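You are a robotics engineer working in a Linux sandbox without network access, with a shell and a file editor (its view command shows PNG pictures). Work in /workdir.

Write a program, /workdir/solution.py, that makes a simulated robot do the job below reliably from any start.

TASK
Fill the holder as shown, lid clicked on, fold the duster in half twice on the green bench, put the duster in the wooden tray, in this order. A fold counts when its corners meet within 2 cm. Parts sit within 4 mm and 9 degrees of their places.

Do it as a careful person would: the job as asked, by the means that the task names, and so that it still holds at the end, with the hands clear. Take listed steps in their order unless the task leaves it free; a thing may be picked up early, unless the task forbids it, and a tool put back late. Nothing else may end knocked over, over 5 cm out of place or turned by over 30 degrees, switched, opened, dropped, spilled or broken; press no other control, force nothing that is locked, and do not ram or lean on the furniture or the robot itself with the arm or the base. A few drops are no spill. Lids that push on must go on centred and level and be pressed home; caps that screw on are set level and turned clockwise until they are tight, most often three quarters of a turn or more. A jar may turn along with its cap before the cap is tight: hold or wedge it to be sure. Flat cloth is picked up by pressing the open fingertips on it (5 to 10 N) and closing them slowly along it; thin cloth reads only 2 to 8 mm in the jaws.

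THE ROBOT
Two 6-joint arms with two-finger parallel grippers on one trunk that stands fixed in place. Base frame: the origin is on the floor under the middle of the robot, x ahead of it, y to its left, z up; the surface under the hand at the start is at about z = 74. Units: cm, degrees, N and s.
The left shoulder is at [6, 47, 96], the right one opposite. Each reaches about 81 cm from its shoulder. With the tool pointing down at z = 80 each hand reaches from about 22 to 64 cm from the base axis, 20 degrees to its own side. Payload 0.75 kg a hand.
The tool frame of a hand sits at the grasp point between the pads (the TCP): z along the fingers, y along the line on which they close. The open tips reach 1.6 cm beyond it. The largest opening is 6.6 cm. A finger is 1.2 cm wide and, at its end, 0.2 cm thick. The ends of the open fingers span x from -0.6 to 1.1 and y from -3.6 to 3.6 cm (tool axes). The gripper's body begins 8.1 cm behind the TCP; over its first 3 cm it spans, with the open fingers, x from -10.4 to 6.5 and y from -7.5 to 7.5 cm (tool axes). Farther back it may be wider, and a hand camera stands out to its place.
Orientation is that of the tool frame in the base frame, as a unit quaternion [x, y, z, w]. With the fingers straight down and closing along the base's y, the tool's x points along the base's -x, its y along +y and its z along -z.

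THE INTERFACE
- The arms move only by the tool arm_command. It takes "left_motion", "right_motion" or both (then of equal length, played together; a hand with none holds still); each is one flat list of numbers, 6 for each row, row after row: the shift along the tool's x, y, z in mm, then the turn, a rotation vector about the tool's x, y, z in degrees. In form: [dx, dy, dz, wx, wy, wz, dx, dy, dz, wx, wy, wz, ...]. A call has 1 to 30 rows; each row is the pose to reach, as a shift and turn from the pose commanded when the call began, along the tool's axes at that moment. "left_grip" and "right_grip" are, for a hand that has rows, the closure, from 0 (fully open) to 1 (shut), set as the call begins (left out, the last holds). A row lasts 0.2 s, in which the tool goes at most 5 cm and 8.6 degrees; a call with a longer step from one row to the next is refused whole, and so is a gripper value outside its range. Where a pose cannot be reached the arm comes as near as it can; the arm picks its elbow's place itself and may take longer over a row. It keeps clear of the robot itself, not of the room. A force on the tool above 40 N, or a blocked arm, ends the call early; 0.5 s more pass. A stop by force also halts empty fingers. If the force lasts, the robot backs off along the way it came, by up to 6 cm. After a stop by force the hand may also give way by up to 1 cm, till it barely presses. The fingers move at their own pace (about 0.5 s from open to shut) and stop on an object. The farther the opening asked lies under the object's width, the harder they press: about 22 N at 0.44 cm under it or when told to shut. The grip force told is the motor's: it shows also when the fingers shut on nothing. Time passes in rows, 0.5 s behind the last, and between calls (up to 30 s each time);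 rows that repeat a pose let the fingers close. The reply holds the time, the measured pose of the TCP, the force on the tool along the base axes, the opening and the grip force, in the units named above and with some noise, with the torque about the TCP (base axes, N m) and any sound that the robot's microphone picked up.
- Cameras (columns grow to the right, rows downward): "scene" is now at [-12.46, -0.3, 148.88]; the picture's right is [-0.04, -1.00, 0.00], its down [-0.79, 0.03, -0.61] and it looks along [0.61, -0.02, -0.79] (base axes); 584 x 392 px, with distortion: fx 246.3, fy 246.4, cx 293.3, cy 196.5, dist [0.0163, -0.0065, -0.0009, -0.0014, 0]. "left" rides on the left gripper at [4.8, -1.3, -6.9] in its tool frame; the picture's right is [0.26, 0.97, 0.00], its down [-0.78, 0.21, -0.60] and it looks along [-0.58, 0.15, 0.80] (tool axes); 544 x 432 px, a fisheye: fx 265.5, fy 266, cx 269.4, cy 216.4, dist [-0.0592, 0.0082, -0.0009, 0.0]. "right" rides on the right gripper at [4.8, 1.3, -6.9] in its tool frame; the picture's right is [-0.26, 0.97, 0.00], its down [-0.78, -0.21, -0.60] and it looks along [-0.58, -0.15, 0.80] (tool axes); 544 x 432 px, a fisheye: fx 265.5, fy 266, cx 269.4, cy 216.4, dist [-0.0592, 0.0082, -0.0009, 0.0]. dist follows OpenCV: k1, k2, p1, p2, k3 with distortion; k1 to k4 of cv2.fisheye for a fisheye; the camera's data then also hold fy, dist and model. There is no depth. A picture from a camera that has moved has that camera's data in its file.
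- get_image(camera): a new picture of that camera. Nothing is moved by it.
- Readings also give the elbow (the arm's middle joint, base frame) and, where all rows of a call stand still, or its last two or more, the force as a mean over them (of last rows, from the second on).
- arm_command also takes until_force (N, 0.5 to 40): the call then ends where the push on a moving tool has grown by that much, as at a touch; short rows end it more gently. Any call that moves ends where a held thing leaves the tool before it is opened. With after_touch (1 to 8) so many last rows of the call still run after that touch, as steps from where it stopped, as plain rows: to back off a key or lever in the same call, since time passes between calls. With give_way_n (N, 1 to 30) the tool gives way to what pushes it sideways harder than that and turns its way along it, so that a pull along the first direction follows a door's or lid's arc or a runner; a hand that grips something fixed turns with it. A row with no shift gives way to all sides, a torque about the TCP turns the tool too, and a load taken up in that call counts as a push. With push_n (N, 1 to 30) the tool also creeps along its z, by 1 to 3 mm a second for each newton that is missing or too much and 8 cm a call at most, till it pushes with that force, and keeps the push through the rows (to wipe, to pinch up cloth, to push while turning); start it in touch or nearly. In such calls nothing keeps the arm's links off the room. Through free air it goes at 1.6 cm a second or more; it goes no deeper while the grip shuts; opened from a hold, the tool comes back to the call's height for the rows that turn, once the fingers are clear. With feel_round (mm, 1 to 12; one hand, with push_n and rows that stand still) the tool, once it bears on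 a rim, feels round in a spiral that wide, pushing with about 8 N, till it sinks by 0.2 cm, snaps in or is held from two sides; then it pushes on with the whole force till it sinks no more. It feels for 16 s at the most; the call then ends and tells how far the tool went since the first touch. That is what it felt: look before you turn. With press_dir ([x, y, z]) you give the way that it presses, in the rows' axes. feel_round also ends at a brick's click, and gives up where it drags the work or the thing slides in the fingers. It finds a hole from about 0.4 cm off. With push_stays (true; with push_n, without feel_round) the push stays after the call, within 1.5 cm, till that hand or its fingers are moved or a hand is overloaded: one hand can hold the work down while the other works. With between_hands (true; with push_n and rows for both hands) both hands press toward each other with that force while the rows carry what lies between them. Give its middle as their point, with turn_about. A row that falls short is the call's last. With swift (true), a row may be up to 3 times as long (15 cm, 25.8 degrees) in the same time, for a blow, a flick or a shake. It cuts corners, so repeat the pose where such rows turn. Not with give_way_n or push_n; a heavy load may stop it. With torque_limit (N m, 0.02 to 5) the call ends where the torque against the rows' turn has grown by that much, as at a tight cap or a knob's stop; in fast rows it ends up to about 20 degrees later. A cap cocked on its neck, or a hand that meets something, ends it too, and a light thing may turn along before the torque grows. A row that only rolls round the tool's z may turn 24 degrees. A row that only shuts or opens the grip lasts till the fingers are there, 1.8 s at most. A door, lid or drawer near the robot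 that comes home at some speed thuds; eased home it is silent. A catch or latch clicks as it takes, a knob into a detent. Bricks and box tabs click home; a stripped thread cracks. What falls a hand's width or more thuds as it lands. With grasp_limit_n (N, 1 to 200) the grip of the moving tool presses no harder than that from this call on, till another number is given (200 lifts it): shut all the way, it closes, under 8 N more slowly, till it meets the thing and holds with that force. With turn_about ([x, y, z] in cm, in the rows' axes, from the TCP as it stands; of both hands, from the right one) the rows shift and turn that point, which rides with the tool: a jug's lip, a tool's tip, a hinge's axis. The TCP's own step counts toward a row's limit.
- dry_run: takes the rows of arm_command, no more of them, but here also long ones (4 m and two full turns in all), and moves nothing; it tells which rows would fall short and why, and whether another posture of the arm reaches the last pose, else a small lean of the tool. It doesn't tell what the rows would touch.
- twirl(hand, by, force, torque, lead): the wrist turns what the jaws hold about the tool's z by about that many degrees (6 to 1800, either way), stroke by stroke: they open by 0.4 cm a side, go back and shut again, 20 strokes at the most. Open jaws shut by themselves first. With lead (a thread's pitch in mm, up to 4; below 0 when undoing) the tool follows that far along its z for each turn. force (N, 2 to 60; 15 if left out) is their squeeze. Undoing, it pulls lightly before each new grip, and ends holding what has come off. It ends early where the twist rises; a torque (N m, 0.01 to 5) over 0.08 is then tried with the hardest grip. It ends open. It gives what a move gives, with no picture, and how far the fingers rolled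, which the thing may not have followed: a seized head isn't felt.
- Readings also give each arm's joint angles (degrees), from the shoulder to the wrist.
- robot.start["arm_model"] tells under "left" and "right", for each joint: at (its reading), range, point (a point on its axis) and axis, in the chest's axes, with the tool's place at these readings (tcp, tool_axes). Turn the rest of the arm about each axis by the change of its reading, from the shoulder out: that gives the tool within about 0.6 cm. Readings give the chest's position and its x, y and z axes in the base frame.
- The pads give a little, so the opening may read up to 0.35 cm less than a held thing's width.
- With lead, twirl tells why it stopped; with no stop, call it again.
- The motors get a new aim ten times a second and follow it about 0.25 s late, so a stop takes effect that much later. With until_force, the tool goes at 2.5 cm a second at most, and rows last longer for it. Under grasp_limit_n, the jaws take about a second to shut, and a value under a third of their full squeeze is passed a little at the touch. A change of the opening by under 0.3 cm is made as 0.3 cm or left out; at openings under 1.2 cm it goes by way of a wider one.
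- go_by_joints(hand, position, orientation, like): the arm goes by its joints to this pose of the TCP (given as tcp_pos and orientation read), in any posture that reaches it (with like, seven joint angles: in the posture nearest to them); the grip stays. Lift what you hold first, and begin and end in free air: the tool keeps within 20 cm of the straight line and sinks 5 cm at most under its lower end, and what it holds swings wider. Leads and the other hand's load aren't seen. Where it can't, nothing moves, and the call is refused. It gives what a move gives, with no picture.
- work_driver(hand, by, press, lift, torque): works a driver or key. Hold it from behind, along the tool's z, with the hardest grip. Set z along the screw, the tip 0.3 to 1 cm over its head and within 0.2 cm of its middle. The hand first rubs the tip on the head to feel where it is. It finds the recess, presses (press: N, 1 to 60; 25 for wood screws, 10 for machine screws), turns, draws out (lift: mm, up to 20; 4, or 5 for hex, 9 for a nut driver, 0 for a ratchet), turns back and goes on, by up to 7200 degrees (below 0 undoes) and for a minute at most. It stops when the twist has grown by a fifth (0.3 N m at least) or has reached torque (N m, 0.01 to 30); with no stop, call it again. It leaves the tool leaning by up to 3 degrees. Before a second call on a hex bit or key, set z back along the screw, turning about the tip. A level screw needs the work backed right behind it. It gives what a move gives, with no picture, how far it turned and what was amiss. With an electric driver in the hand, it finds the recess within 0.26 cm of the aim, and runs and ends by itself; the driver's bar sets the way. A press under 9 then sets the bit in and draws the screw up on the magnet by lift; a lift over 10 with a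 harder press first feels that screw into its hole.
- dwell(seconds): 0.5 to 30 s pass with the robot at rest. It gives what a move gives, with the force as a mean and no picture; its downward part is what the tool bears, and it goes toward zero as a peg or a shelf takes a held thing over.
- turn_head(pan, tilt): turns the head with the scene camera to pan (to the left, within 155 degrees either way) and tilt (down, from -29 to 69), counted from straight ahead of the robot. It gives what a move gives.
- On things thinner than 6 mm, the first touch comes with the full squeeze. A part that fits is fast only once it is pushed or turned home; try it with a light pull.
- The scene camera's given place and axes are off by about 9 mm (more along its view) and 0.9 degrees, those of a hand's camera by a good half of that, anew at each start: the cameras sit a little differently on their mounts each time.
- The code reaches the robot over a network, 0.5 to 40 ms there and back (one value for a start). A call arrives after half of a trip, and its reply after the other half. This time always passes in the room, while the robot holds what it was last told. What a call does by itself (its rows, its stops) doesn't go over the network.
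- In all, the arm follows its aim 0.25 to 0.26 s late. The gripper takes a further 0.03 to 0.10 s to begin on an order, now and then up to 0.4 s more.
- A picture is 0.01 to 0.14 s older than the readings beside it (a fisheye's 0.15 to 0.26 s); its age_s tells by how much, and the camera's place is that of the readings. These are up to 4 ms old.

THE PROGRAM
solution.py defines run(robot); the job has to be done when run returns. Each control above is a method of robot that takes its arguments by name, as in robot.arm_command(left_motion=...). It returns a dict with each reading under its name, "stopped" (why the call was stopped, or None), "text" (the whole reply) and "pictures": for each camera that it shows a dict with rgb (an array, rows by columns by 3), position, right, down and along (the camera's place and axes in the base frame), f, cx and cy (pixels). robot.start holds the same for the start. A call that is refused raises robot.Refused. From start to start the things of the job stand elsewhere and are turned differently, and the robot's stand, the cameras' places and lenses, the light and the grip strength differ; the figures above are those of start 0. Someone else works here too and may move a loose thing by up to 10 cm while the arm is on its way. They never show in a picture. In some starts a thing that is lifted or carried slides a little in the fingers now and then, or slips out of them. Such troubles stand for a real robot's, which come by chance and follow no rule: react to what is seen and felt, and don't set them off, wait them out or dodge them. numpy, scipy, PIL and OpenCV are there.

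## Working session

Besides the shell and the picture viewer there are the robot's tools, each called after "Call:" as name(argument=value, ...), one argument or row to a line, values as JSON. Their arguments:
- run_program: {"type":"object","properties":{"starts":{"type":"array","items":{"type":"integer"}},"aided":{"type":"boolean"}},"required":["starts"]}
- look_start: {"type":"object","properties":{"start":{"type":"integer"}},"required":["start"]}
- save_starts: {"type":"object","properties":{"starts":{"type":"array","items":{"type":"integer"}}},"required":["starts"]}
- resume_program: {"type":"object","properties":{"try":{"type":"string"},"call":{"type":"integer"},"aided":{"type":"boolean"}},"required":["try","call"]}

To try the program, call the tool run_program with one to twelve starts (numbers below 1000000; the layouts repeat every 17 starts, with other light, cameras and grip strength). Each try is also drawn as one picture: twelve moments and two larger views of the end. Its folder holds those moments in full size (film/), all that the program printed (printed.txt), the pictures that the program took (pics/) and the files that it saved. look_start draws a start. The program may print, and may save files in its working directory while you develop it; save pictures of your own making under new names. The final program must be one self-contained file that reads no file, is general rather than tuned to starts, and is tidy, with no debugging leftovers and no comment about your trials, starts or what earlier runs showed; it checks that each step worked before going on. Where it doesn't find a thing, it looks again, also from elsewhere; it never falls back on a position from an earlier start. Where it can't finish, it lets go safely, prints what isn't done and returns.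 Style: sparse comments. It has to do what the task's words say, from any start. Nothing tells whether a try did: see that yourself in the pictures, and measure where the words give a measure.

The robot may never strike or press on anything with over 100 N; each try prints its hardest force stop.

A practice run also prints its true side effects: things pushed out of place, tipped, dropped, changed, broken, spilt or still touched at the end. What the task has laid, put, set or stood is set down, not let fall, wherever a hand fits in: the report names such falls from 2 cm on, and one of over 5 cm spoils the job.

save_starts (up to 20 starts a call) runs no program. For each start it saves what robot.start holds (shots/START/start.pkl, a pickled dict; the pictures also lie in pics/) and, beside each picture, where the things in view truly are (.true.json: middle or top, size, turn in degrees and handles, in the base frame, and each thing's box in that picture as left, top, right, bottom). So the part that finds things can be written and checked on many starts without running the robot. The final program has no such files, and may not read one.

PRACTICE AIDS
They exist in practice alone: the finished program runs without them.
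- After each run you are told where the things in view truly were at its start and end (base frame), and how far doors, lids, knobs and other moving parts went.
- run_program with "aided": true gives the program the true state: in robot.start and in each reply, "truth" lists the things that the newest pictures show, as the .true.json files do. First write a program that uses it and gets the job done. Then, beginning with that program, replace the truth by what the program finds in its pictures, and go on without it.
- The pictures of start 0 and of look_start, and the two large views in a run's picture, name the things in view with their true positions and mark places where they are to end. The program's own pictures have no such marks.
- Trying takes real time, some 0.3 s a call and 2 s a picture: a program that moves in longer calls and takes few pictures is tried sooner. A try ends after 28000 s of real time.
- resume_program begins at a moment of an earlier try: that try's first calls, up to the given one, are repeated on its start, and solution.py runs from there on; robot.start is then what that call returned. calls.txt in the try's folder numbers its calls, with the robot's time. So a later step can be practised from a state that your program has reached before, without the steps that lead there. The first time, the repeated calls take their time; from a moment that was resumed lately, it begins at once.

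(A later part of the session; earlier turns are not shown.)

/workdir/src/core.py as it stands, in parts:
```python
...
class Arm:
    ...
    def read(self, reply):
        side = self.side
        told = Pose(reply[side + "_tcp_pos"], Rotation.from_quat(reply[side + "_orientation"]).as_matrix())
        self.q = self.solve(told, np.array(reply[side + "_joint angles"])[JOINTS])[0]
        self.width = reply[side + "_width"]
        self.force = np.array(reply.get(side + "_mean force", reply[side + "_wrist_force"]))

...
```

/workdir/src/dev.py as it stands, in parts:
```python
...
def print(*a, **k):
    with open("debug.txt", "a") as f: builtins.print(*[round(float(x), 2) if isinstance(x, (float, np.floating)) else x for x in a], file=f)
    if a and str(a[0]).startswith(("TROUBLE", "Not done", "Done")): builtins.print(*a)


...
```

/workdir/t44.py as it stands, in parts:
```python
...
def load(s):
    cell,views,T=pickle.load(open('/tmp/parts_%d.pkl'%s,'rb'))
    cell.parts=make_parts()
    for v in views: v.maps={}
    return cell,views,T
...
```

Call:
run_program(
  starts=[0,9,13,14,34,42,4,37],
  aided=true,
)

```text
start 0: the program ran to its end; ended at 262 s after 128 calls; force stops 0; side effects: none; picture: runs/106_start0/film.png
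truly, at the start (base frame, cm): polish tin middle [42.6, 28.0, 76.1], turned -127.0 degrees; lemon oil bottle middle [49.0, 45.1, 78.7], turned 162.0 degrees; round wax brush middle [49.6, 22.2, 79.6], turned -173.0 degrees; pale filler stick middle [43.6, 42.2, 77.1], turned 76.0 degrees; dark filler stick middle [29.1, 27.3, 77.1], turned -91.0 degrees; red lid middle [39.0, 18.1, 74.6], turned 103.0 degrees; duster middle [49.1, -3.8, 74.0], its own corners [[31.6, 14.1, 74.1], [31.5, -20.2, 74.1], [65.7, -21.0, 74.1], [65.8, 13.4, 74.1]], 100% lying open; green bench top [65.0, -3.0, 74.0], turned -90.0 degrees; wooden tray top [45.5, -36.4, 74.5], turned -105.0 degrees; wooden tray middle [45.5, -36.4, 75.5], turned -105.0 degrees; leaflet middle [80.7, 25.6, 87.3], turned -107.0 degrees
truly, at the end (base frame, cm): polish tin middle [42.6, 28.0, 76.1], turned -127.0 degrees; lemon oil bottle middle [49.0, 45.1, 78.7], turned 162.0 degrees; round wax brush middle [49.6, 22.2, 79.6], turned -173.0 degrees; pale filler stick middle [43.6, 42.2, 77.1], turned 76.0 degrees; dark filler stick middle [29.1, 27.3, 77.1], turned -91.0 degrees; red lid middle [39.0, 18.1, 74.6], turned 103.0 degrees; duster middle [36.2, -9.4, 74.9], its own corners [[28.2, -0.1, 74.1], [27.4, -4.8, 74.6], [29.5, -1.4, 74.3], [26.6, -2.6, 74.1]], 27% lying open; green bench top [65.0, -3.0, 74.0], turned -90.0 degrees; wooden tray top [45.5, -36.4, 74.5], turned -105.0 degrees; wooden tray middle [45.5, -36.4, 75.5], turned -105.0 degrees

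start 9: the program ran to its end; ended at 190 s after 91 calls; force stops 0; side effects: none; picture: runs/106_start9/film.png
truly, at the start (base frame, cm): polish tin middle [40.1, 29.4, 76.1], turned 36.0 degrees; lemon oil bottle middle [41.5, 17.8, 78.7], turned 180.0 degrees; round wax brush middle [41.0, 39.8, 79.6], turned -85.0 degrees; pale filler stick middle [32.5, 30.5, 77.1], turned -55.0 degrees; dark filler stick middle [47.7, 43.1, 77.1], turned 42.0 degrees; red lid middle [41.7, 47.8, 74.6], turned 80.0 degrees; duster middle [44.3, -3.4, 74.0], its own corners [[25.5, 13.2, 74.1], [28.0, -21.1, 74.1], [62.2, -19.3, 74.1], [59.7, 15.0, 74.1]], 100% lying open; green bench top [65.0, -3.0, 74.0], turned -90.0 degrees; wooden tray top [55.9, -44.2, 74.5], turned -75.0 degrees
truly, at the end (base frame, cm): polish tin middle [40.1, 29.4, 76.1], turned 36.0 degrees; lemon oil bottle middle [41.5, 17.8, 78.7], turned 180.0 degrees; round wax brush middle [41.0, 39.8, 79.6], turned -85.0 degrees; pale filler stick middle [32.5, 30.5, 77.1], turned -55.0 degrees; dark filler stick middle [47.7, 43.1, 77.1], turned 42.0 degrees; red lid middle [41.7, 47.8, 74.6], turned 80.0 degrees; duster middle [36.3, -5.5, 74.6], its own corners [[28.7, 3.4, 74.1], [29.3, 3.4, 74.5], [28.0, 2.6, 74.3], [28.1, 1.6, 74.2]], 26% lying open; green bench top [65.0, -3.0, 74.0], turned -90.0 degrees; wooden tray top [55.9, -44.2, 74.5], turned -75.0 degrees; wooden tray middle [55.9, -44.2, 75.5], turned -75.0 degrees

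start 13: the program ran to its end; ended at 193 s after 94 calls; force stops 0; side effects: none; picture: runs/106_start13/film.png
truly, at the start (base frame, cm): polish tin middle [45.0, 33.1, 76.1], turned -153.0 degrees; lemon oil bottle middle [44.9, 61.3, 78.7], turned 135.0 degrees; round wax brush middle [48.6, 40.9, 79.6], turned -35.0 degrees; pale filler stick middle [49.1, 54.9, 77.1], turned -142.0 degrees; dark filler stick middle [36.3, 27.8, 77.1], turned -67.0 degrees; red lid middle [33.7, 49.2, 74.6], turned 39.0 degrees; duster middle [43.5, 4.9, 74.0], its own corners [[26.9, 23.7, 74.1], [25.1, -10.6, 74.1], [59.2, -13.1, 74.1], [61.0, 21.2, 74.1]], 100% lying open; green bench top [65.0, 7.0, 74.0], turned -90.0 degrees; wooden tray top [48.6, -33.5, 74.5], turned -78.0 degrees; wooden tray middle [48.6, -33.5, 75.5], turned -78.0 degrees
truly, at the end (base frame, cm): polish tin middle [45.0, 33.1, 76.1], turned -153.0 degrees; lemon oil bottle middle [44.9, 61.3, 78.7], turned 135.0 degrees; round wax brush middle [48.6, 40.9, 79.6], turned -35.0 degrees; pale filler stick middle [49.1, 54.9, 77.1], turned -142.0 degrees; dark filler stick middle [36.3, 27.8, 77.1], turned -67.0 degrees; red lid middle [33.7, 49.2, 74.6], turned 39.0 degrees; duster middle [33.9, -5.2, 74.7], its own corners [[25.8, 2.8, 74.1], [25.7, 2.3, 74.4], [25.0, 2.5, 74.2], [25.5, 1.1, 74.2]], 27% lying open; green bench top [65.0, 7.0, 74.0], turned -90.0 degrees; wooden tray top [48.6, -33.5, 74.5], turned -78.0 degrees; wooden tray middle [48.6, -33.5, 75.5], turned -78.0 degrees

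start 14: the program ran to its end; ended at 202 s after 95 calls; force stops 0; side effects: none; picture: runs/106_start14/film.png
truly, at the start (base frame, cm): polish tin middle [42.9, 17.9, 76.1], turned -173.0 degrees; lemon oil bottle middle [39.8, 43.7, 78.7], turned 147.0 degrees; round wax brush middle [44.9, 34.7, 79.6], turned -68.0 degrees; pale filler stick middle [45.1, 24.0, 77.1], turned -115.0 degrees; dark filler stick middle [28.2, 32.2, 77.1], turned -125.0 degrees; red lid middle [37.4, 34.0, 74.6], turned -174.0 degrees; duster middle [47.0, -3.1, 74.0], its own corners [[29.7, 14.9, 74.1], [29.4, -19.5, 74.1], [63.5, -20.3, 74.1], [63.8, 14.0, 74.1]], 100% lying open; green bench top [65.0, -3.0, 74.0], turned -90.0 degrees; wooden tray top [44.2, -36.3, 74.5], turned -78.0 degrees
truly, at the end (base frame, cm): polish tin middle [42.9, 17.9, 76.1], turned -173.0 degrees; lemon oil bottle middle [39.8, 43.7, 78.7], turned 147.0 degrees; round wax brush middle [44.9, 34.7, 79.6], turned -68.0 degrees; pale filler stick middle [45.1, 24.0, 77.1], turned -115.0 degrees; dark filler stick middle [28.2, 32.2, 77.1], turned -125.0 degrees; red lid middle [37.4, 34.0, 74.6], turned -174.0 degrees; duster middle [36.9, -10.5, 74.9], its own corners [[30.1, -1.6, 74.1], [29.9, -1.7, 74.3], [28.8, -1.8, 74.1], [28.9, -3.7, 74.1]], 26% lying open; green bench top [65.0, -3.0, 74.0], turned -90.0 degrees; wooden tray top [44.2, -36.3, 74.5], turned -78.0 degrees; wooden tray middle [44.2, -36.3, 75.5], turned -78.0 degrees

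start 34: the program ran to its end; ended at 194 s after 95 calls; force stops 0; side effects: none; picture: runs/106_start34/film.png
truly, at the start (base frame, cm): polish tin middle [42.6, 28.0, 76.1], turned -127.0 degrees; lemon oil bottle middle [49.0, 45.1, 78.7], turned 162.0 degrees; round wax brush middle [49.6, 22.2, 79.6], turned -173.0 degrees; pale filler stick middle [43.6, 42.2, 77.1], turned 76.0 degrees; dark filler stick middle [29.1, 27.3, 77.1], turned -91.0 degrees; red lid middle [39.0, 18.1, 74.6], turned 103.0 degrees; duster middle [49.1, -3.8, 74.0], its own corners [[31.6, 14.1, 74.1], [31.5, -20.2, 74.1], [65.7, -21.0, 74.1], [65.8, 13.4, 74.1]], 100% lying open; green bench top [65.0, -3.0, 74.0], turned -90.0 degrees; wooden tray top [45.5, -36.4, 74.5], turned -105.0 degrees; leaflet middle [80.7, 25.6, 87.3], turned -107.0 degrees
truly, at the end (base frame, cm): polish tin middle [42.6, 28.0, 76.1], turned -127.0 degrees; lemon oil bottle middle [49.0, 45.1, 78.7], turned 162.0 degrees; round wax brush middle [49.6, 22.2, 79.6], turned -173.0 degrees; pale filler stick middle [43.6, 42.2, 77.1], turned 76.0 degrees; dark filler stick middle [29.1, 27.3, 77.1], turned -91.0 degrees; red lid middle [39.0, 18.1, 74.6], turned 103.0 degrees; duster middle [36.0, -8.7, 74.6], its own corners [[28.1, -0.5, 74.1], [28.0, -1.3, 74.5], [27.9, -0.3, 74.3], [28.0, -0.7, 74.2]], 26% lying open; green bench top [65.0, -3.0, 74.0], turned -90.0 degrees; wooden tray top [45.5, -36.4, 74.5], turned -105.0 degrees; wooden tray middle [45.5, -36.4, 75.5], turned -105.0 degrees

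start 42: the program ran to its end; ended at 191 s after 94 calls; force stops 0; side effects: none; picture: runs/106_start42/film.png
truly, at the start (base frame, cm): polish tin middle [40.7, 20.7, 76.1], turned -104.0 degrees; lemon oil bottle middle [41.3, 39.5, 78.7], turned -97.0 degrees; round wax brush middle [49.6, 29.5, 79.6], turned 103.0 degrees; pale filler stick middle [37.8, 32.3, 77.1], turned 117.0 degrees; dark filler stick middle [56.9, 46.0, 77.1], turned -82.0 degrees; red lid middle [29.5, 40.2, 74.6], turned 76.0 degrees; duster middle [47.6, -4.9, 74.0], its own corners [[30.5, 13.4, 74.1], [29.7, -20.9, 74.1], [63.8, -22.4, 74.1], [64.6, 11.9, 74.1]], 100% lying open; green bench top [65.0, -3.0, 74.0], turned -90.0 degrees; wooden tray top [55.9, -43.3, 74.5], turned -63.0 degrees
truly, at the end (base frame, cm): polish tin middle [40.7, 20.7, 76.1], turned -104.0 degrees; lemon oil bottle middle [41.3, 39.5, 78.7], turned -97.0 degrees; round wax brush middle [49.6, 29.5, 79.6], turned 103.0 degrees; pale filler stick middle [37.8, 32.3, 77.1], turned 117.0 degrees; dark filler stick middle [56.9, 46.0, 77.1], turned -82.0 degrees; red lid middle [29.5, 40.2, 74.6], turned 76.0 degrees; duster middle [36.4, -6.2, 74.6], its own corners [[28.6, 1.9, 74.1], [28.5, 2.2, 74.5], [26.5, 0.1, 74.1], [29.9, 2.6, 74.2]], 27% lying open; green bench top [65.0, -3.0, 74.0], turned -90.0 degrees; wooden tray top [55.9, -43.3, 74.5], turned -63.0 degrees; wooden tray middle [55.9, -43.3, 75.5], turned -63.0 degrees

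start 4: the program ran to its end; ended at 198 s after 96 calls; force stops 0; side effects: none; picture: runs/106_start4/film.png
truly, at the start (base frame, cm): polish tin middle [45.1, 20.2, 76.1], turned 174.0 degrees; lemon oil bottle middle [28.2, 36.7, 78.7], turned 114.0 degrees; round wax brush middle [55.0, 48.4, 79.6], turned 48.0 degrees; pale filler stick middle [42.3, 38.7, 77.1], turned -110.0 degrees; dark filler stick middle [47.3, 27.7, 77.1], turned 65.0 degrees; red lid middle [36.2, 23.6, 74.6], turned 104.0 degrees; duster middle [43.7, -6.0, 74.0], its own corners [[26.7, 12.4, 74.1], [25.7, -22.0, 74.1], [59.9, -23.5, 74.1], [60.7, 10.7, 74.1]], 100% lying open; green bench top [65.0, -3.0, 74.0], turned -90.0 degrees; wooden tray top [55.1, -39.1, 74.5], turned -94.0 degrees
truly, at the end (base frame, cm): polish tin middle [45.1, 20.2, 76.1], turned 174.0 degrees; lemon oil bottle middle [28.2, 36.7, 78.7], turned 114.0 degrees; round wax brush middle [55.0, 48.4, 79.6], turned 48.0 degrees; pale filler stick middle [42.3, 38.7, 77.1], turned -110.0 degrees; dark filler stick middle [47.3, 27.7, 77.1], turned 65.0 degrees; red lid middle [36.2, 23.6, 74.6], turned 104.0 degrees; duster middle [35.2, -9.1, 74.7], its own corners [[27.9, 0.3, 74.1], [27.4, -1.4, 74.5], [26.1, -1.8, 74.1], [28.0, -2.0, 74.2]], 27% lying open; green bench top [65.0, -3.0, 74.0], turned -90.0 degrees; wooden tray top [55.1, -39.1, 74.5], turned -94.0 degrees; wooden tray middle [55.1, -39.1, 75.5], turned -94.0 degrees

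start 37: the program ran to its end; ended at 198 s after 98 calls; force stops 0; side effects: none; picture: runs/106_start37/film.png
truly, at the start (base frame, cm): polish tin middle [36.4, 29.0, 76.1], turned -5.0 degrees; lemon oil bottle middle [26.7, 48.6, 78.7], turned 24.0 degrees; round wax brush middle [24.7, 40.5, 79.6], turned -137.0 degrees; pale filler stick middle [30.2, 33.5, 77.1], turned -83.0 degrees; dark filler stick middle [39.6, 57.8, 77.1], turned -53.0 degrees; red lid middle [27.3, 26.4, 74.6], turned 106.0 degrees; duster middle [39.9, 1.3, 74.0], its own corners [[20.8, 17.4, 74.1], [24.0, -16.8, 74.1], [58.1, -14.2, 74.1], [54.8, 20.0, 74.1]], 100% lying open; green bench top [60.0, 2.0, 74.0], turned -90.0 degrees; wooden tray top [47.4, -35.8, 74.5], turned -75.0 degrees
truly, at the end (base frame, cm): polish tin middle [36.4, 29.0, 76.1], turned -5.0 degrees; lemon oil bottle middle [26.7, 48.6, 78.7], turned 24.0 degrees; round wax brush middle [24.7, 40.5, 79.6], turned -137.0 degrees; pale filler stick middle [30.2, 33.5, 77.1], turned -83.0 degrees; dark filler stick middle [39.6, 57.8, 77.1], turned -53.0 degrees; red lid middle [27.3, 26.4, 74.6], turned 106.0 degrees; duster middle [35.7, -8.8, 74.7], its own corners [[28.5, -0.1, 74.1], [27.8, -0.3, 74.5], [27.3, -0.9, 74.3], [27.7, -1.1, 74.2]], 26% lying open; green bench top [60.0, 2.0, 74.0], turned -90.0 degrees; wooden tray top [47.4, -35.8, 74.5], turned -75.0 degrees; wooden tray middle [47.4, -35.8, 75.5], turned -75.0 degrees
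```

```bash
cd /workdir && for d in runs/106_*; do echo == $d; grep -E "ALL|SETB|TROU" $d/debug.txt | sed 's/outline.*ext//; s/^[0-9]* //' | cut -c1-110; done
```

```text
== runs/106_start0
 SETBACK the duster is not in both hands
hanging c3 22.6 -2.8 x -0.1 -3.4 -3.1 y 1.4 -3.9 0 z 1.2 1.8 3.0 ALL 6.3 w 0.18 0.18
hanging 0 c3 23.4 -3.2 x 0.5 -4.4 -4.1 y 2.2 -2.7 1.0 z 1.2 1.4 2.8 ALL 6.9 w 0.18 0.18
hanging 1 c3 23.8 -3.7 x 0.4 -2.6 -0.9 y 2.3 -2.7 1.0 z 1.1 1.7 2.7 ALL 5.9 w 0.18 0.18
hanging 2 c3 22.6 -2.8 x 0.8 -2.3 -0.8 y 2.4 -2.6 1.1 z 1.1 2.3 3.1 ALL 6.0 w 0.18 0.18
hanging 3 c3 22.7 -2.1 x 1.5 0.5 2.4 y 2.2 -2.9 0.7 ALL 5.2 w 0.18 0.18
hanging 4 c3 26.7 -1.6 x 1.6 0.4 2.4 y 2.1 -3.0 0.6 ALL 5.2 w 0.18 0.18
laid 25 15 c3 26.7 -1.6 x 1.6 0.4 2.4 y 2.1 -3.0 0.6 ALL 5.2
hanging c3 22.0 -3.1 x 0.1 -2.4 -2.2 y 1.9 -3.6 0.4 z 1.3 1.7 3.1 ALL 6.1 w 0.18 0.18
laid 25 15 c3 26.8 -1.9 x 1.7 0.7 2.8 y 2.2 -2.7 0.8 ALL 5.0
hanging c3 22.1 -3.6 x 0.7 -2.1 -1.5 y 2.1 -3.4 0.5 z 1.3 1.7 3.1 ALL 6.2 w 0.18 0.18
laid 25 15 c3 26.3 -2.2 x 1.6 1.0 2.9 y 2.4 -3.1 0.5 ALL 5.5
hanging c3 21.4 -3.6 x 0.9 -1.6 -0.7 y 2.2 -3.5 0.7 z 1.3 1.8 2.9 ALL 6.2 w 0.18 0.18
laid 0 15 c3 27.0 -1.8 x 1.8 0.4 2.7 y 2.5 -3.1 0.5 z 0 0.7 0.2 ALL 5.8
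hanging c3 21.2 -3.4 x 1.3 -1.9 -1.2 y 2.5 -3.2 0.7 z 1.3 1.8 3.1 ALL 6.6 w 0.18 0.18
laid 25 0 c3 26.6 -2.7 x 1.5 0.8 2.8 y 2.6 -2.2 1.2 z 0 0.6 0.2 ALL 4.9
 15.2 17.6 c3 26.6 -2.6 x 1.6 0.8 2.9 y 2.5 -2.2 1.2 z 0 0.5 0.2 ALL 4.8
== runs/106_start13
hanging c3 21.7 2.7 x 1.0 -2.0 -2.0 y 0.4 -2.0 -1.0 z 0.3 0.7 0.1 ALL 3.9 w 0.33 0.2
hanging 0 c3 21.6 2.2 x 0.2 -1.4 -0.4 y 0.8 -1.2 -0.5 z 0.3 0.6 -0.1 ALL 2.6 w 0.33 0.2
hanging 1 c3 23.8 1.7 x 0.4 -1.2 -0.8 y 1.0 -0.8 -0.1 z 0.2 0.8 0 ALL 2.5 w 0.3 0.2
hanging 2 c3 22.9 1.8 x 0.3 -1.3 -0.9 y 1.0 -0.6 0 z 0.2 1.0 0.1 ALL 2.4 w 0.3 0.2
hanging 3 c3 22.2 2.5 x 0.5 0.4 -0.1 y 1.0 -0.5 0.1 ALL 1.5 w 0.3 0.2
hanging 4 c3 25.6 2.3 x 0.5 0.5 -0.1 y 1.0 -0.5 0.1 ALL 1.5 w 0.3 0.2
laid 25 15 c3 25.6 2.3 x 0.5 0.5 -0.1 y 1.0 -0.5 0.1 ALL 1.5
hanging c3 21.4 2.4 x 0.2 -0.7 -0.5 y 0.5 -1.0 -0.5 z 0.3 0.6 -0.1 ALL 1.8 w 0.3 0.2
laid 25 15 c3 25.6 1.7 x 0.5 0.5 -0.2 y 1.5 0.3 0.9 ALL 1.6
hanging c3 21.6 2.3 x 0.2 -1.1 -1.1 y 0.9 -0.8 -0.3 z 0.4 0.7 -0.2 ALL 2.2 w 0.3 0.2
laid 25 15 c3 25.5 1.5 x 0.4 0.4 -0.3 y 1.6 0.6 1.1 ALL 1.7
hanging c3 21.1 2.3 x 0.3 -0.7 -0.7 y 1.2 -0.7 -0.4 z 0.5 0.7 -0.2 ALL 2.2 w 0.3 0.2
laid 0 15 c3 26.0 1.4 x 0.6 0 -0.5 y 2.0 1.0 1.5 ALL 2.1
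hanging c3 21.8 1.9 x -0.1 -1.3 -1.2 y 1.1 -0.3 0.1 z 0.3 0.7 -0.3 ALL 1.9 w 0.3 0.2
laid 25 0 c3 25.5 1.1 x 0.3 0.3 -0.5 y 1.7 1.2 1.5 ALL 1.7
 17.9 16.5 c3 25.5 1.1 x 0.3 0.2 -0.5 y 1.7 1.2 1.4 ALL 1.7
== runs/106_start14
hanging c3 22.3 -2.8 x 0.6 -1.3 -1.2 y 1.1 0.1 -0.5 z 1.0 1.4 -0.1 ALL 2.6 w 0.25 0.21
hanging 0 c3 22.3 -3.9 x -0.1 -1.7 -1.6 y 1.5 1.4 0.8 z 0.8 1.5 -0.2 ALL 2.7 w 0.25 0.21
hanging 1 c3 23.8 -4.5 x 0.2 -0.9 -0.8 y 1.6 1.7 0.9 z 0.7 1.4 -0.2 ALL 2.4 w 0.25 0.21
hanging 2 c3 21.7 -4.0 x 0.6 0.6 -0.3 y 1.7 1.5 0.9 z 0.6 1.3 0 ALL 2.1 w 0.25 0.21
hanging 3 c3 24.8 -3.3 x 1.2 1.4 0 y 1.5 1.4 0.9 ALL 2.0 w 0.25 0.21
hanging 4 c3 28.8 -2.8 x 1.2 1.3 0 y 1.5 1.3 0.9 ALL 1.9 w 0.25 0.21
laid 25 15 c3 28.8 -2.8 x 1.2 1.3 0 y 1.5 1.3 0.9 ALL 1.9
hanging c3 21.4 -3.2 x 0.5 -1.2 -1.1 y 1.3 0.5 0.2 z 1.0 1.4 0 ALL 2.2 w 0.25 0.21
laid 25 15 c3 29.0 -3.3 x 1.1 1.2 -0.1 y 1.7 1.5 1.3 ALL 2.0
hanging c3 20.3 -3.6 x 0.7 -0.6 -0.8 y 1.5 0.7 0.4 z 0.9 1.3 0 ALL 2.1 w 0.25 0.21
laid 25 15 c3 28.9 -3.5 x 1.1 1.1 -0.1 y 1.8 1.6 1.5 ALL 2.1
hanging c3 21.7 -3.5 x 0.2 -1.2 -1.2 y 1.4 0.7 0.4 z 1.0 1.3 0 ALL 2.0 w 0.25 0.21
laid 0 15 c3 29.2 -3.4 x 1.3 0.9 -0.1 y 2.1 1.7 1.7 ALL 2.5
hanging c3 21.7 -3.8 x 0.3 -1.2 -1.2 y 1.5 0.7 0.5 z 1.0 1.3 0.1 ALL 2.0 w 0.25 0.21
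laid 25 0 c3 28.8 -3.8 x 1.2 1.1 -0.1 y 2.1 2.0 1.8 ALL 2.4
 18.3 16.2 c3 28.9 -3.7 x 1.2 1.0 -0.1 y 2.1 2.0 1.9 ALL 2.4
== runs/106_start34
hanging c3 21.6 -0.6 x 0.4 -2.9 -2.6 y -0.3 -2.5 -1.3 z 0.1 0.5 0.2 ALL 4.0 w 0.26 0.18
hanging 0 c3 22.1 -0.3 x 0.5 -2.7 -2.8 y 0.1 -2.9 -1.4 ALL 4.4 w 0.26 0.18
hanging 1 c3 23.1 -0.9 x 0.5 -0.7 -0.6 y 0.2 -2.9 -1.2 z 0 0.5 0.2 ALL 3.4 w 0.25 0.18
hanging 2 c3 22.0 -0.8 x 0.6 -0.3 -0.1 y 0.2 -2.4 -1.1 ALL 2.8 w 0.25 0.18
hanging 3 c3 24.6 -0.4 x 0.1 0 0 y 0.2 -2.2 -1.1 ALL 2.4 w 0.25 0.18
hanging 4 c3 27.8 -0.4 x 0.1 0 0 y 0.2 -2.2 -1.1 ALL 2.4 w 0.25 0.18
laid 25 15 c3 27.8 -0.4 x 0.1 0 0 y 0.2 -2.2 -1.1 ALL 2.4
hanging c3 21.4 -0.9 x 0.6 -1.7 -1.6 y -0.2 -2.7 -0.9 ALL 3.4 w 0.25 0.18
laid 25 15 c3 28.0 -0.8 x 0.1 -0.1 -0.1 y 0.1 -0.4 0.8 ALL 1.2
hanging c3 21.3 -1.2 x 1.5 -2.1 -1.2 y -0.2 -2.2 -0.8 ALL 4.1 w 0.25 0.18
laid 25 15 c3 27.3 -1.1 x 0.1 0 0 y 0 -0.5 0.7 ALL 1.2
hanging c3 21.7 -0.9 x 0.7 -2.4 -2.1 y 0 -2.3 -1.0 ALL 3.9 w 0.25 0.18
laid 0 15 c3 28.2 -0.6 x 0.2 -0.6 -0.3 y 0.1 -0.9 0.3 ALL 1.3
hanging c3 21.0 -1.2 x 0.9 -1.8 -1.3 y 0 -2.3 -1.0 ALL 3.6 w 0.25 0.18
laid 25 0 c3 28.0 -0.7 x 0.1 0.1 -0.1 y 0.2 -0.6 0.4 ALL 1.0
 17.6 16.4 c3 28.0 -0.7 x 0.1 0 -0.1 y 0.2 -0.6 0.4 ALL 1.0
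== runs/106_start37
hanging c3 21.4 -0.3 x 0 -1.8 -1.4 y 0.4 -0.9 -1.2 z 0.2 0.6 0 ALL 2.3 w 0.3 0.16
hanging 0 c3 22.1 -0.3 x 0 -2.2 -1.7 y 0.4 -0.9 -1.3 z 0.2 0.6 0 ALL 2.6 w 0.3 0.16
hanging 1 c3 22.9 -0.9 x 1.7 0.1 -0.2 y 0.9 -0.3 -0.6 ALL 2.4 w 0.3 0.16
hanging 2 c3 24.6 -0.9 x 1.0 -0.2 -0.4 y 0.9 0 -0.3 ALL 1.8 w 0.3 0.16
hanging 3 c3 26.2 -0.6 x 0.7 -0.1 -0.5 y 0.9 0.1 -0.2 ALL 1.6 w 0.3 0.16
hanging 4 c3 28.0 -0.5 x 0.6 -0.1 -0.4 y 0.8 0.1 -0.3 ALL 1.5 w 0.3 0.16
laid 25 15 c3 28.0 -0.5 x 0.6 -0.1 -0.4 y 0.8 0.1 -0.3 ALL 1.5
hanging c3 21.8 -0.8 x 0 -1.9 -1.5 y 0.6 -0.7 -1.1 z 0.3 0.6 0.1 ALL 2.3 w 0.3 0.16
laid 25 15 c3 27.9 -0.7 x 0.5 0.1 -0.4 y 0.6 0.7 0.2 ALL 1.0
hanging c3 21.7 -0.7 x 0 -1.8 -1.4 y 0.6 -0.7 -1.1 z 0.3 0.6 0 ALL 2.2 w 0.3 0.16
laid 25 15 c3 27.5 -1.0 x 0.6 0.2 -0.2 y 0.7 0.6 0.1 ALL 1.0
hanging c3 21.8 -1.2 x 0 -1.7 -1.3 y 0.6 -0.8 -1.3 z 0.4 0.8 0.1 ALL 2.3 w 0.3 0.16
laid 0 15 c3 27.5 -0.7 x 1.1 0.2 -0.3 y 1.1 0.5 0.1 ALL 1.7
hanging c3 21.5 -1.1 x 0 -1.8 -1.4 y 0.6 -0.6 -1.0 z 0.4 0.8 0.2 ALL 2.2 w 0.3 0.16
laid 25 0 c3 27.7 -1.1 x 0.9 0.2 -0.4 y 1.0 0.8 0.2 ALL 1.5
 17.9 16.8 c3 27.7 -1.1 x 0.8 0.1 -0.4 y 1.0 0.8 0.2 ALL 1.5
== runs/106_start4
hanging c3 20.9 -1.5 x 0.7 -1.8 -1.8 y 1.5 -0.6 -0.3 z -0.3 -0.3 -1.3 ALL 3.3 w 0.27 0.22
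hanging 0 c3 21.4 -2.9 x 1.9 -2.9 -2.0 y 2.5 0.8 1.3 z -0.1 0.1 -1.2 ALL 5.1 w 0.27 0.22
hanging 1 c3 23.4 -3.0 x -0.1 -0.6 0 y 2.8 0.5 0.7 z -0.2 0 -1.3 ALL 2.8 w 0.27 0.22
hanging 2 c3 22.3 -2.6 x 0 -0.5 -0.6 y 2.7 0.6 0.8 z -0.2 -0.1 -1.3 ALL 2.7 w 0.27 0.22
hanging 3 c3 24.1 -1.9 x 0 -0.5 -1.4 y 2.4 0.8 1.1 ALL 2.4 w 0.27 0.22
hanging 4 c3 27.9 -2.1 x 0 -0.5 -1.5 y 2.5 0.8 1.1 ALL 2.5 w 0.27 0.22
laid 25 15 c3 27.9 -2.1 x 0 -0.5 -1.5 y 2.5 0.8 1.1 ALL 2.5
hanging c3 21.6 -1.5 x 0.1 -2.0 -0.3 y 1.9 -0.3 -0.3 z -0.4 -0.5 -1.9 ALL 3.0 w 0.27 0.22
laid 25 15 c3 28.3 -2.0 x 0 -0.4 -1.7 y 3.1 1.0 0.9 ALL 3.1
hanging c3 21.6 -2.1 x 0.1 -1.4 -1.0 y 2.2 -0.1 -0.4 z -0.4 -0.4 -1.8 ALL 3.2 w 0.27 0.22
laid 25 15 c3 28.1 -2.0 x 0 -0.4 -1.7 y 3.0 1.0 0.8 ALL 3.0
hanging c3 21.3 -2.5 x 0.3 -1.5 -0.7 y 2.1 -0.1 -0.4 z -0.5 -0.5 -1.9 ALL 3.0 w 0.24 0.22
laid 0 15 c3 28.9 -0.5 x 0.1 -1.1 -2.0 y 2.3 -0.1 -0.2 ALL 3.3
hanging c3 21.2 -2.0 x 0.2 -1.8 -1.1 y 1.7 -0.4 -0.9 z -0.5 -0.4 -2.0 ALL 3.3 w 0.24 0.22
laid 25 0 c3 28.0 -2.0 x -0.1 -0.5 -1.9 y 2.3 0.6 0.2 ALL 2.8
 18.4 15.8 c3 28.0 -2.0 x -0.1 -0.6 -1.9 y 2.3 0.6 0.2 ALL 2.8
== runs/106_start42
hanging c3 21.9 3.0 x 0.4 -1.4 -1.6 y -0.6 -2.2 -3.5 z -1.2 -1.2 -3.2 ALL 5.0 w 0.25 0.18
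hanging 0 c3 22.0 1.9 x 0.9 -1.6 -1.7 y -0.1 -0.9 -2.2 z -1.0 -1.2 -3.3 ALL 4.3 w 0.25 0.18
hanging 1 c3 23.4 1.1 x 0.2 -1.3 -1.5 y -0.4 -0.2 -1.8 z -1.3 -0.9 -2.9 ALL 3.7 w 0.25 0.18
hanging 2 c3 22.4 1.5 x 0 -0.8 -1.1 y -0.3 -0.1 -2.2 z -1.3 -0.9 -3.0 ALL 3.9 w 0.25 0.18
hanging 3 c3 26.3 2.4 x -1.2 -1.4 -3.6 y -0.3 0.1 -1.5 ALL 3.9 w 0.25 0.18
hanging 4 c3 30 2.3 x -1.1 -1.4 -3.5 y -0.2 0 -1.6 ALL 3.8 w 0.25 0.18
laid 25 15 c3 30 2.3 x -1.1 -1.4 -3.5 y -0.2 0 -1.6 ALL 3.8
hanging c3 20.9 2.0 x 0.2 -0.8 -0.2 y -0.8 -0.5 -2.3 z -1.3 -1.1 -3.2 ALL 3.9 w 0.25 0.18
laid 25 15 c3 30.3 2.4 x -1.3 -1.4 -3.5 y -0.6 0 -1.7 ALL 3.9
hanging c3 20.8 1.8 x 0.4 -0.6 -0.1 y -0.9 -0.8 -2.6 z -1.3 -1.1 -3.1 ALL 4.0 w 0.25 0.18
laid 25 15 c3 30.1 2.4 x -1.3 -1.4 -3.5 y -0.6 -0.3 -2.1 ALL 4.1
hanging c3 20.7 2.1 x 0.5 -0.5 -0.1 y -0.9 -0.6 -2.6 z -1.3 -1.1 -3.2 ALL 4.1 w 0.25 0.18
laid 0 15 c3 30.7 3.0 x -1.2 -1.7 -3.7 y -0.5 -0.5 -2.2 ALL 4.3
hanging c3 21.5 2.0 x 0.3 -0.8 -0.4 y -1.0 -0.7 -2.7 z -1.4 -1.1 -3.2 ALL 4.2 w 0.25 0.18
laid 25 0 c3 29.9 2.6 x -1.3 -1.3 -3.4 y -0.7 -0.5 -2.4 ALL 4.2
 19.4 15.3 c3 29.9 2.6 x -1.3 -1.4 -3.4 y -0.7 -0.4 -2.5 ALL 4.2
== runs/106_start9
hanging c3 21.6 3.1 x 0 -2.1 -1.2 y 0.7 -0.2 -1.1 z 0.5 1.7 -0.3 ALL 2.7 w 0.26 0.2
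hanging 0 c3 22.6 2.0 x 0.1 -2.4 -1.2 y 1.1 1.0 0 z 0.4 1.6 -0.3 ALL 3.1 w 0.26 0.2
hanging 1 c3 24.1 1.3 x 0.3 -1.2 -1.0 y 1.2 1.1 0.2 z 0.3 1.6 -0.2 ALL 2.3 w 0.26 0.2
hanging 2 c3 21.9 1.7 x 0.5 0 -0.2 y 1.1 1.1 0.2 z 0.2 1.8 -0.1 ALL 2.1 w 0.26 0.2
hanging 3 c3 24.2 2.5 x 0.5 1.5 -0.1 y 1.0 1.0 0.3 ALL 1.8 w 0.26 0.2
hanging 4 c3 27.9 2.3 x 0.5 1.4 -0.2 y 1.0 1.0 0.3 ALL 1.7 w 0.26 0.2
laid 25 15 c3 27.9 2.3 x 0.5 1.4 -0.2 y 1.0 1.0 0.3 ALL 1.7
hanging c3 20.7 2.7 x -0.1 -0.3 -0.4 y 0.6 0.1 -0.8 z 0.4 1.4 -0.1 ALL 1.8 w 0.26 0.2
laid 25 15 c3 27.7 2.0 x 0.5 1.4 -0.1 y 1.1 1.0 0.2 ALL 1.7
hanging c3 21.3 2.6 x 0 -1.3 -1.4 y 1.0 0.5 -0.5 z 0.5 1.6 0.1 ALL 2.1 w 0.24 0.2
laid 25 15 c3 28.1 2.0 x 0.6 1.3 -0.1 y 1.4 0.5 -0.4 ALL 1.9
hanging c3 21.2 2.5 x 0.2 -0.8 -0.6 y 1.0 0.2 -0.8 z 0.4 1.5 -0.1 ALL 2.0 w 0.24 0.2
laid 0 15 c3 28.3 2.1 x 0.7 1.2 -0.1 y 1.6 1.5 0.9 ALL 1.9
hanging c3 21.3 2.2 x 0.8 -1.3 -1.2 y 1.2 0.4 -0.7 z 0.4 1.5 -0.1 ALL 2.8 w 0.24 0.2
laid 25 0 c3 28.1 1.6 x 0.5 1.4 -0.1 y 1.8 1.8 1.0 ALL 2.3
 17.6 16.5 c3 28.1 1.6 x 0.6 1.2 -0.1 y 1.8 1.8 1.0 ALL 2.2
```

```bash
cd /workdir && cat > t61.py <<'E'
import sys,glob,re,numpy as np,pickle
from scipy.spatial.transform import Rotation
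np.set_printoptions(precision=2,suppress=True,linewidth=200)
for a in sys.argv[1:]:
  for d in sorted(glob.glob('runs/%s_*'%a)):
    L=pickle.load(open(d+'/log.pkl','rb'))['log']
    idx=[i for i,(n,k,r) in enumerate(L) if n=='arm_command' and k.get('grasp_limit_n')==30 and 'left_grip' in k]
    if len(idx)<2: continue
    i=idx[1]; b,c=L[i-1][2],L[i][2]
    def cor(j,step):
        while True:
            for t in L[j][2].get('truth') or []:
                if t['name']=='duster' and L[j][0]=='get_image': return np.array(t['own_corners'])
            j+=step
    try: A,B=cor(i,-1),cor(i,1)
    except Exception: continue
    def tip(r,s): 
        R=Rotation.from_quat(r[s+'_orientation']).as_matrix(); return np.array(r[s+'_tcp_pos'])+R@[.3,0,1.65],np.degrees(np.arcsin(R[2,1]))
    T=open(d+'/debug.txt').read().split('\n'); res=[l for l in T if ('outline' in l or 'laid' in l) and 'ALL' in l]
    print(d[5:].replace('_start','_').ljust(7),'dL',tip(c,'left')[0]-tip(b,'left')[0],'%.2f>%.2f'%(tip(b,'left')[1],tip(c,'left')[1]),'Fz %.0f>%.0f'%(b['left_wrist_force'][2],c['left_wrist_force'][2]),'dR',tip(c,'right')[0]-tip(b,'right')[0],'ends c3 c2 c0 c1',(B-A)[[3,2,0,1],1],re.sub('.* x ','',res[0]) if res else '')
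E
python t61.py 102 103 105 106
```

```text
102_12  dL [ 0.05 -0.01 -0.01] -0.42>-0.20 Fz 9>9 dR [-0.02  0.12 -0.02] ends c3 c2 c0 c1 [-1.9  2.4 -2.4  2.2] 0.1 -1.1 -1.4 y 1.0 0.5 -0.3 ALL 2.0
102_13  dL [ 0.11 -0.14 -0.02] 1.13>0.72 Fz 9>9 dR [ 0.06  0.26 -0.  ] ends c3 c2 c0 c1 [-2.1  2.1 -2.   3.4] 0.4 1.5 -0.1 y 0.2 1.5 1.4 ALL 2.1
102_14  dL [ 0.02 -0.03  0.01] 2.07>2.12 Fz 7>7 dR [-0.01 -0.06  0.  ] ends c3 c2 c0 c1 [-1.9  2.2 -1.9  2. ] 0.6 0.6 -0.2 y 1.2 0.4 0.8 ALL 1.3
102_3   dL [0.12 0.05 0.01] -0.22>-0.08 Fz 7>8 dR [-0.07 -0.    0.01] ends c3 c2 c0 c1 [-2.3  2.9 -2.1  2.6] -0.8 -2.3 -3.5 y 1.5 0.4 0.6 ALL 3.6
102_37  dL [0.03 0.07 0.12] -0.40>0.05 Fz 7>8 dR [-0.03  0.04  0.01] ends c3 c2 c0 c1 [-1.8  2.5 -2.   2.3] 0.6 0.1 -1.0 y 1.0 1.1 0.8 ALL 1.6
102_38  dL [0.2  0.14 0.02] 0.89>1.20 Fz 8>6 dR [-0.04  0.12 -0.02] ends c3 c2 c0 c1 [-3.1  3.3 -2.3  3.5] -0.4 -0.7 -1.1 y 0.7 -0.1 1.1 ALL 1.6
102_4   dL [ 0.04 -0.03  0.06] 0.87>1.15 Fz 10>9 dR [-0.01 -0.03  0.  ] ends c3 c2 c0 c1 [-2.   2.1 -1.9  2.1] 0.3 0.4 -0.2 y 0.5 -0.3 0 ALL 0.9
102_41  dL [-0.   -0.06  0.01] -0.02>-0.07 Fz 8>6 dR [ 0.    0.08 -0.02] ends c3 c2 c0 c1 [-1.9  2.2 -1.6  2.1] 0.6 0.3 -0.3 y 1.2 4.6 4.1 ALL 4.6
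102_42  dL [0.19 0.09 0.07] -2.20>-2.07 Fz 7>5 dR [ 0.   -0.05 -0.01] ends c3 c2 c0 c1 [-1.7  2.6 -1.7  3.7] 0.9 1.5 -0.2 y 1.4 0.6 0.2 ALL 1.7
102_47  dL [ 0.04  0.02 -0.03] 1.70>1.81 Fz 8>5 dR [ 0.06  0.05 -0.04] ends c3 c2 c0 c1 [-1.8  2.2 -1.8  1.8] 0.4 0.3 -0.1 y 1.1 -1.1 0.3 ALL 2.2
102_8   dL [ 0.07  0.03 -0.02] -2.18>-2.24 Fz 6>8 dR [ 0.07 -0.07  0.  ] ends c3 c2 c0 c1 [-1.8  2.2 -1.8  2. ] 0.5 0.6 0 y 0.7 -0.2 0.7 ALL 1.1
102_9   dL [-0.   -0.15  0.01] 1.30>1.00 Fz 8>9 dR [ 0.01  0.05 -0.  ] ends c3 c2 c0 c1 [-2.   2.1 -2.1  1.8] 0.1 -0.4 -0.1 y -1.7 -1.2 0.9 ALL 2.6
103_12  dL [ 0.22 -0.15  0.  ] -0.37>-0.79 Fz 10>9 dR [-0.06  0.06  0.01] ends c3 c2 c0 c1 [-2.   2.2 -2.5  2.4] 2.8 -0.7 -0.1 y 1.4 -2.7 -0.5 ALL 5.4
103_13  dL [ 0.05  0.01 -0.  ] 1.33>1.27 Fz 8>9 dR [-0.15 -0.01 -0.08] ends c3 c2 c0 c1 [-1.8  2.4 -1.8  2.2] 0.3 0.3 -0.1 y 0.8 0.1 0.6 ALL 0.9
103_14  dL [ 0.04 -0.03  0.01] 2.11>2.03 Fz 7>8 dR [-0.03  0.15 -0.02] ends c3 c2 c0 c1 [-1.9  2.2 -1.9  2.2] 0.6 0.8 -0.2 y 1.3 0.2 0.1 ALL 1.5
103_3   dL [-0.02 -0.04 -0.01] -0.18>-0.05 Fz 7>8 dR [0.01 0.03 0.  ] ends c3 c2 c0 c1 [-1.8  2.5 -1.8  2.2] 0.5 0.1 -0.6 y 1.0 0.7 0.2 ALL 1.4
103_37  dL [-0.01 -0.08 -0.  ] -0.18>-0.02 Fz 9>7 dR [-0.05  0.09 -0.  ] ends c3 c2 c0 c1 [-1.9  2.  -2.2  1.8] 0.5 -0.1 -0.9 y 0.9 0.1 -0.8 ALL 2.2
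103_38  dL [0.19 0.04 0.02] 0.94>1.17 Fz 7>7 dR [-0.07  0.16  0.01] ends c3 c2 c0 c1 [-3.1  3.9 -2.4  5.1] -1.1 -1.3 -1.9 y -1.3 -0.2 0.3 ALL 1.9
103_4   dL [-0.03 -0.05  0.01] 1.21>1.31 Fz 10>10 dR [ 0.02 -0.01 -0.01] ends c3 c2 c0 c1 [-1.8  2.2 -2.1  2.2] 0.2 -0.1 -0.3 y -0.4 -1.0 0.2 ALL 1.2
103_41  dL [ 0.03 -0.07 -0.01] -0.17>-0.47 Fz 7>8 dR [ 0.05 -0.12 -0.03] ends c3 c2 c0 c1 [-1.9  1.8 -2.1  2.1] 1.9 -1.8 -0.9 y 0.5 -4.2 0.3 ALL 6.0
103_42  dL [ 0.25  0.12 -0.  ] -2.23>-2.17 Fz 7>6 dR [-0.11 -0.   -0.02] ends c3 c2 c0 c1 [-2.9  1.3 -2.6  1.6] -1.1 -1.7 -3.6 y -0.1 -0.9 -2.2 ALL 4.2
103_47  dL [ 0.06 -0.06  0.  ] 1.52>1.44 Fz 10>10 dR [-0.05 -0.01 -0.  ] ends c3 c2 c0 c1 [-2.   2.1 -2.1  2. ] 0.4 1.4 -0.2 y 0.7 0.9 0.7 ALL 1.7
103_8   dL [ 0.03  0.09 -0.01] -2.13>-1.88 Fz 9>8 dR [ 0.02 -0.08  0.02] ends c3 c2 c0 c1 [-1.8  2.4 -1.8  2. ] 0.2 0 -0.2 y 0.6 0.4 0.8 ALL 0.8
105_0   dL [ 0.03 -0.12  0.  ] -3.78>-3.78 Fz 10>10 dR [-0.09  0.06 -0.02] ends c3 c2 c0 c1 [-2.4  1.7 -2.5  1.6] 0.5 0.8 0.1 y 0.3 1.1 1.9 ALL 1.9
105_12  dL [ 0.13  0.01 -0.02] -0.63>-0.76 Fz 12>9 dR [-0.03 -0.01 -0.  ] ends c3 c2 c0 c1 [-2.2  2.1 -2.5  2.9] 1.0 -0.5 -0.2 y 1.4 -1.6 0.5 ALL 3.4
105_34  dL [0.   0.04 0.09] -4.08>-3.88 Fz 12>9 dR [-0.05  0.08 -0.  ] ends c3 c2 c0 c1 [-2.   2.4 -2.3  2.4] 0.4 1.3 -0.2 y 1.0 -0.4 -0.7 ALL 1.8
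105_35  dL [0.08 0.03 0.01] 0.04>0.15 Fz 7>8 dR [ 0.    0.09 -0.01] ends c3 c2 c0 c1 [-1.7  2.1 -1.9  2.3] 0.8 1.0 0.3 y 1.1 1.3 0.5 ALL 1.6
105_37  dL [ 0.   -0.08 -0.03] -0.41>-0.41 Fz 10>9 dR [ 0.   -0.05  0.  ] ends c3 c2 c0 c1 [-1.9  2.  -2.3  1.9] 0.5 0.2 -0.4 y 0.1 -0.8 -0.5 ALL 1.1
105_38  dL [ 0.05 -0.06  0.01] 1.04>0.86 Fz 9>8 dR [ 0.03 -0.02  0.  ] ends c3 c2 c0 c1 [-1.8  2.2 -1.9  2.1] 0.3 0.2 0 y 1.3 0.5 1.2 ALL 1.3
105_42  dL [ 0.04 -0.16  0.02] -2.11>-2.26 Fz 7>8 dR [-0.04  0.04 -0.09] ends c3 c2 c0 c1 [-2.   2.  -1.9  2.1] 0.9 0.6 -0.2 y 1.6 -0.6 -0.6 ALL 2.5
105_44  dL [ 0.09  0.08 -0.02] -2.18>-1.87 Fz 8>9 dR [-0.06  0.07 -0.02] ends c3 c2 c0 c1 [-0.9  4.3 -0.9  4.8] -0.7 -0.4 -0.9 y 0 3.5 4.1 ALL 4.2
105_7   dL [ 0.13  0.04 -0.01] -0.22>-0.23 Fz 8>8 dR [-0.06  0.05 -0.03] ends c3 c2 c0 c1 [-2.   1.9 -1.9  2. ] 0.8 0.8 0.1 y 1.7 0.8 0.4 ALL 1.9
105_9   dL [ 0.01  0.03 -0.01] 1.66>1.72 Fz 6>7 dR [0.04 0.14 0.01] ends c3 c2 c0 c1 [-1.9  2.5 -2.1  3. ] 0.4 -0.4 0 y 0.3 0.1 2.1 ALL 2.1
106_0   dL [ 0.    0.08 -0.04] -3.40>-3.18 Fz 6>5 dR [-0.1   0.17 -0.01] ends c3 c2 c0 c1 [1.4 3.1 1.2 2.7] 1.6 0.4 2.4 y 2.1 -3.0 0.6 ALL 5.2
106_13  dL [ 0.07 -0.06  0.  ] 1.33>1.24 Fz 10>9 dR [-0.13  0.03  0.  ] ends c3 c2 c0 c1 [-2.2  2.2 -1.9  2. ] 0.5 0.5 -0.1 y 1.0 -0.5 0.1 ALL 1.5
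106_14  dL [ 0.04 -0.02  0.02] 2.13>2.11 Fz 8>9 dR [-0.03  0.1  -0.03] ends c3 c2 c0 c1 [-1.9  2.3 -1.9  2.6] 1.2 1.3 0 y 1.5 1.3 0.9 ALL 1.9
106_34  dL [ 0.1   0.1  -0.02] -3.69>-3.49 Fz 8>8 dR [ 0.09 -0.06 -0.01] ends c3 c2 c0 c1 [-1.3  2.5 -2.2  2.2] 0.1 0 0 y 0.2 -2.2 -1.1 ALL 2.4
106_37  dL [ 0.03 -0.01  0.  ] -0.27>-0.25 Fz 7>6 dR [-0.06 -0.01 -0.03] ends c3 c2 c0 c1 [-1.8  2.2 -2.2  2.1] 0.6 -0.1 -0.4 y 0.8 0.1 -0.3 ALL 1.5
106_4   dL [ 0.05 -0.12  0.1 ] 1.13>1.25 Fz 8>11 dR [-0.02  0.02 -0.01] ends c3 c2 c0 c1 [-1.4  2.3 -1.7  2.4] 0 -0.5 -1.5 y 2.5 0.8 1.1 ALL 2.5
106_42  dL [ 0.21  0.05 -0.02] -2.14>-2.05 Fz 8>10 dR [-0.04 -0.03  0.  ] ends c3 c2 c0 c1 [-2.5  1.5 -2.2  1.7] -1.1 -1.4 -3.5 y -0.2 0 -1.6 ALL 3.8
106_9   dL [ 0.04 -0.13 -0.01] 1.72>1.55 Fz 8>8 dR [-0.05  0.05 -0.  ] ends c3 c2 c0 c1 [-1.9  2.2 -2.   2.2] 0.5 1.4 -0.2 y 1.0 1.0 0.3 ALL 1.7
```

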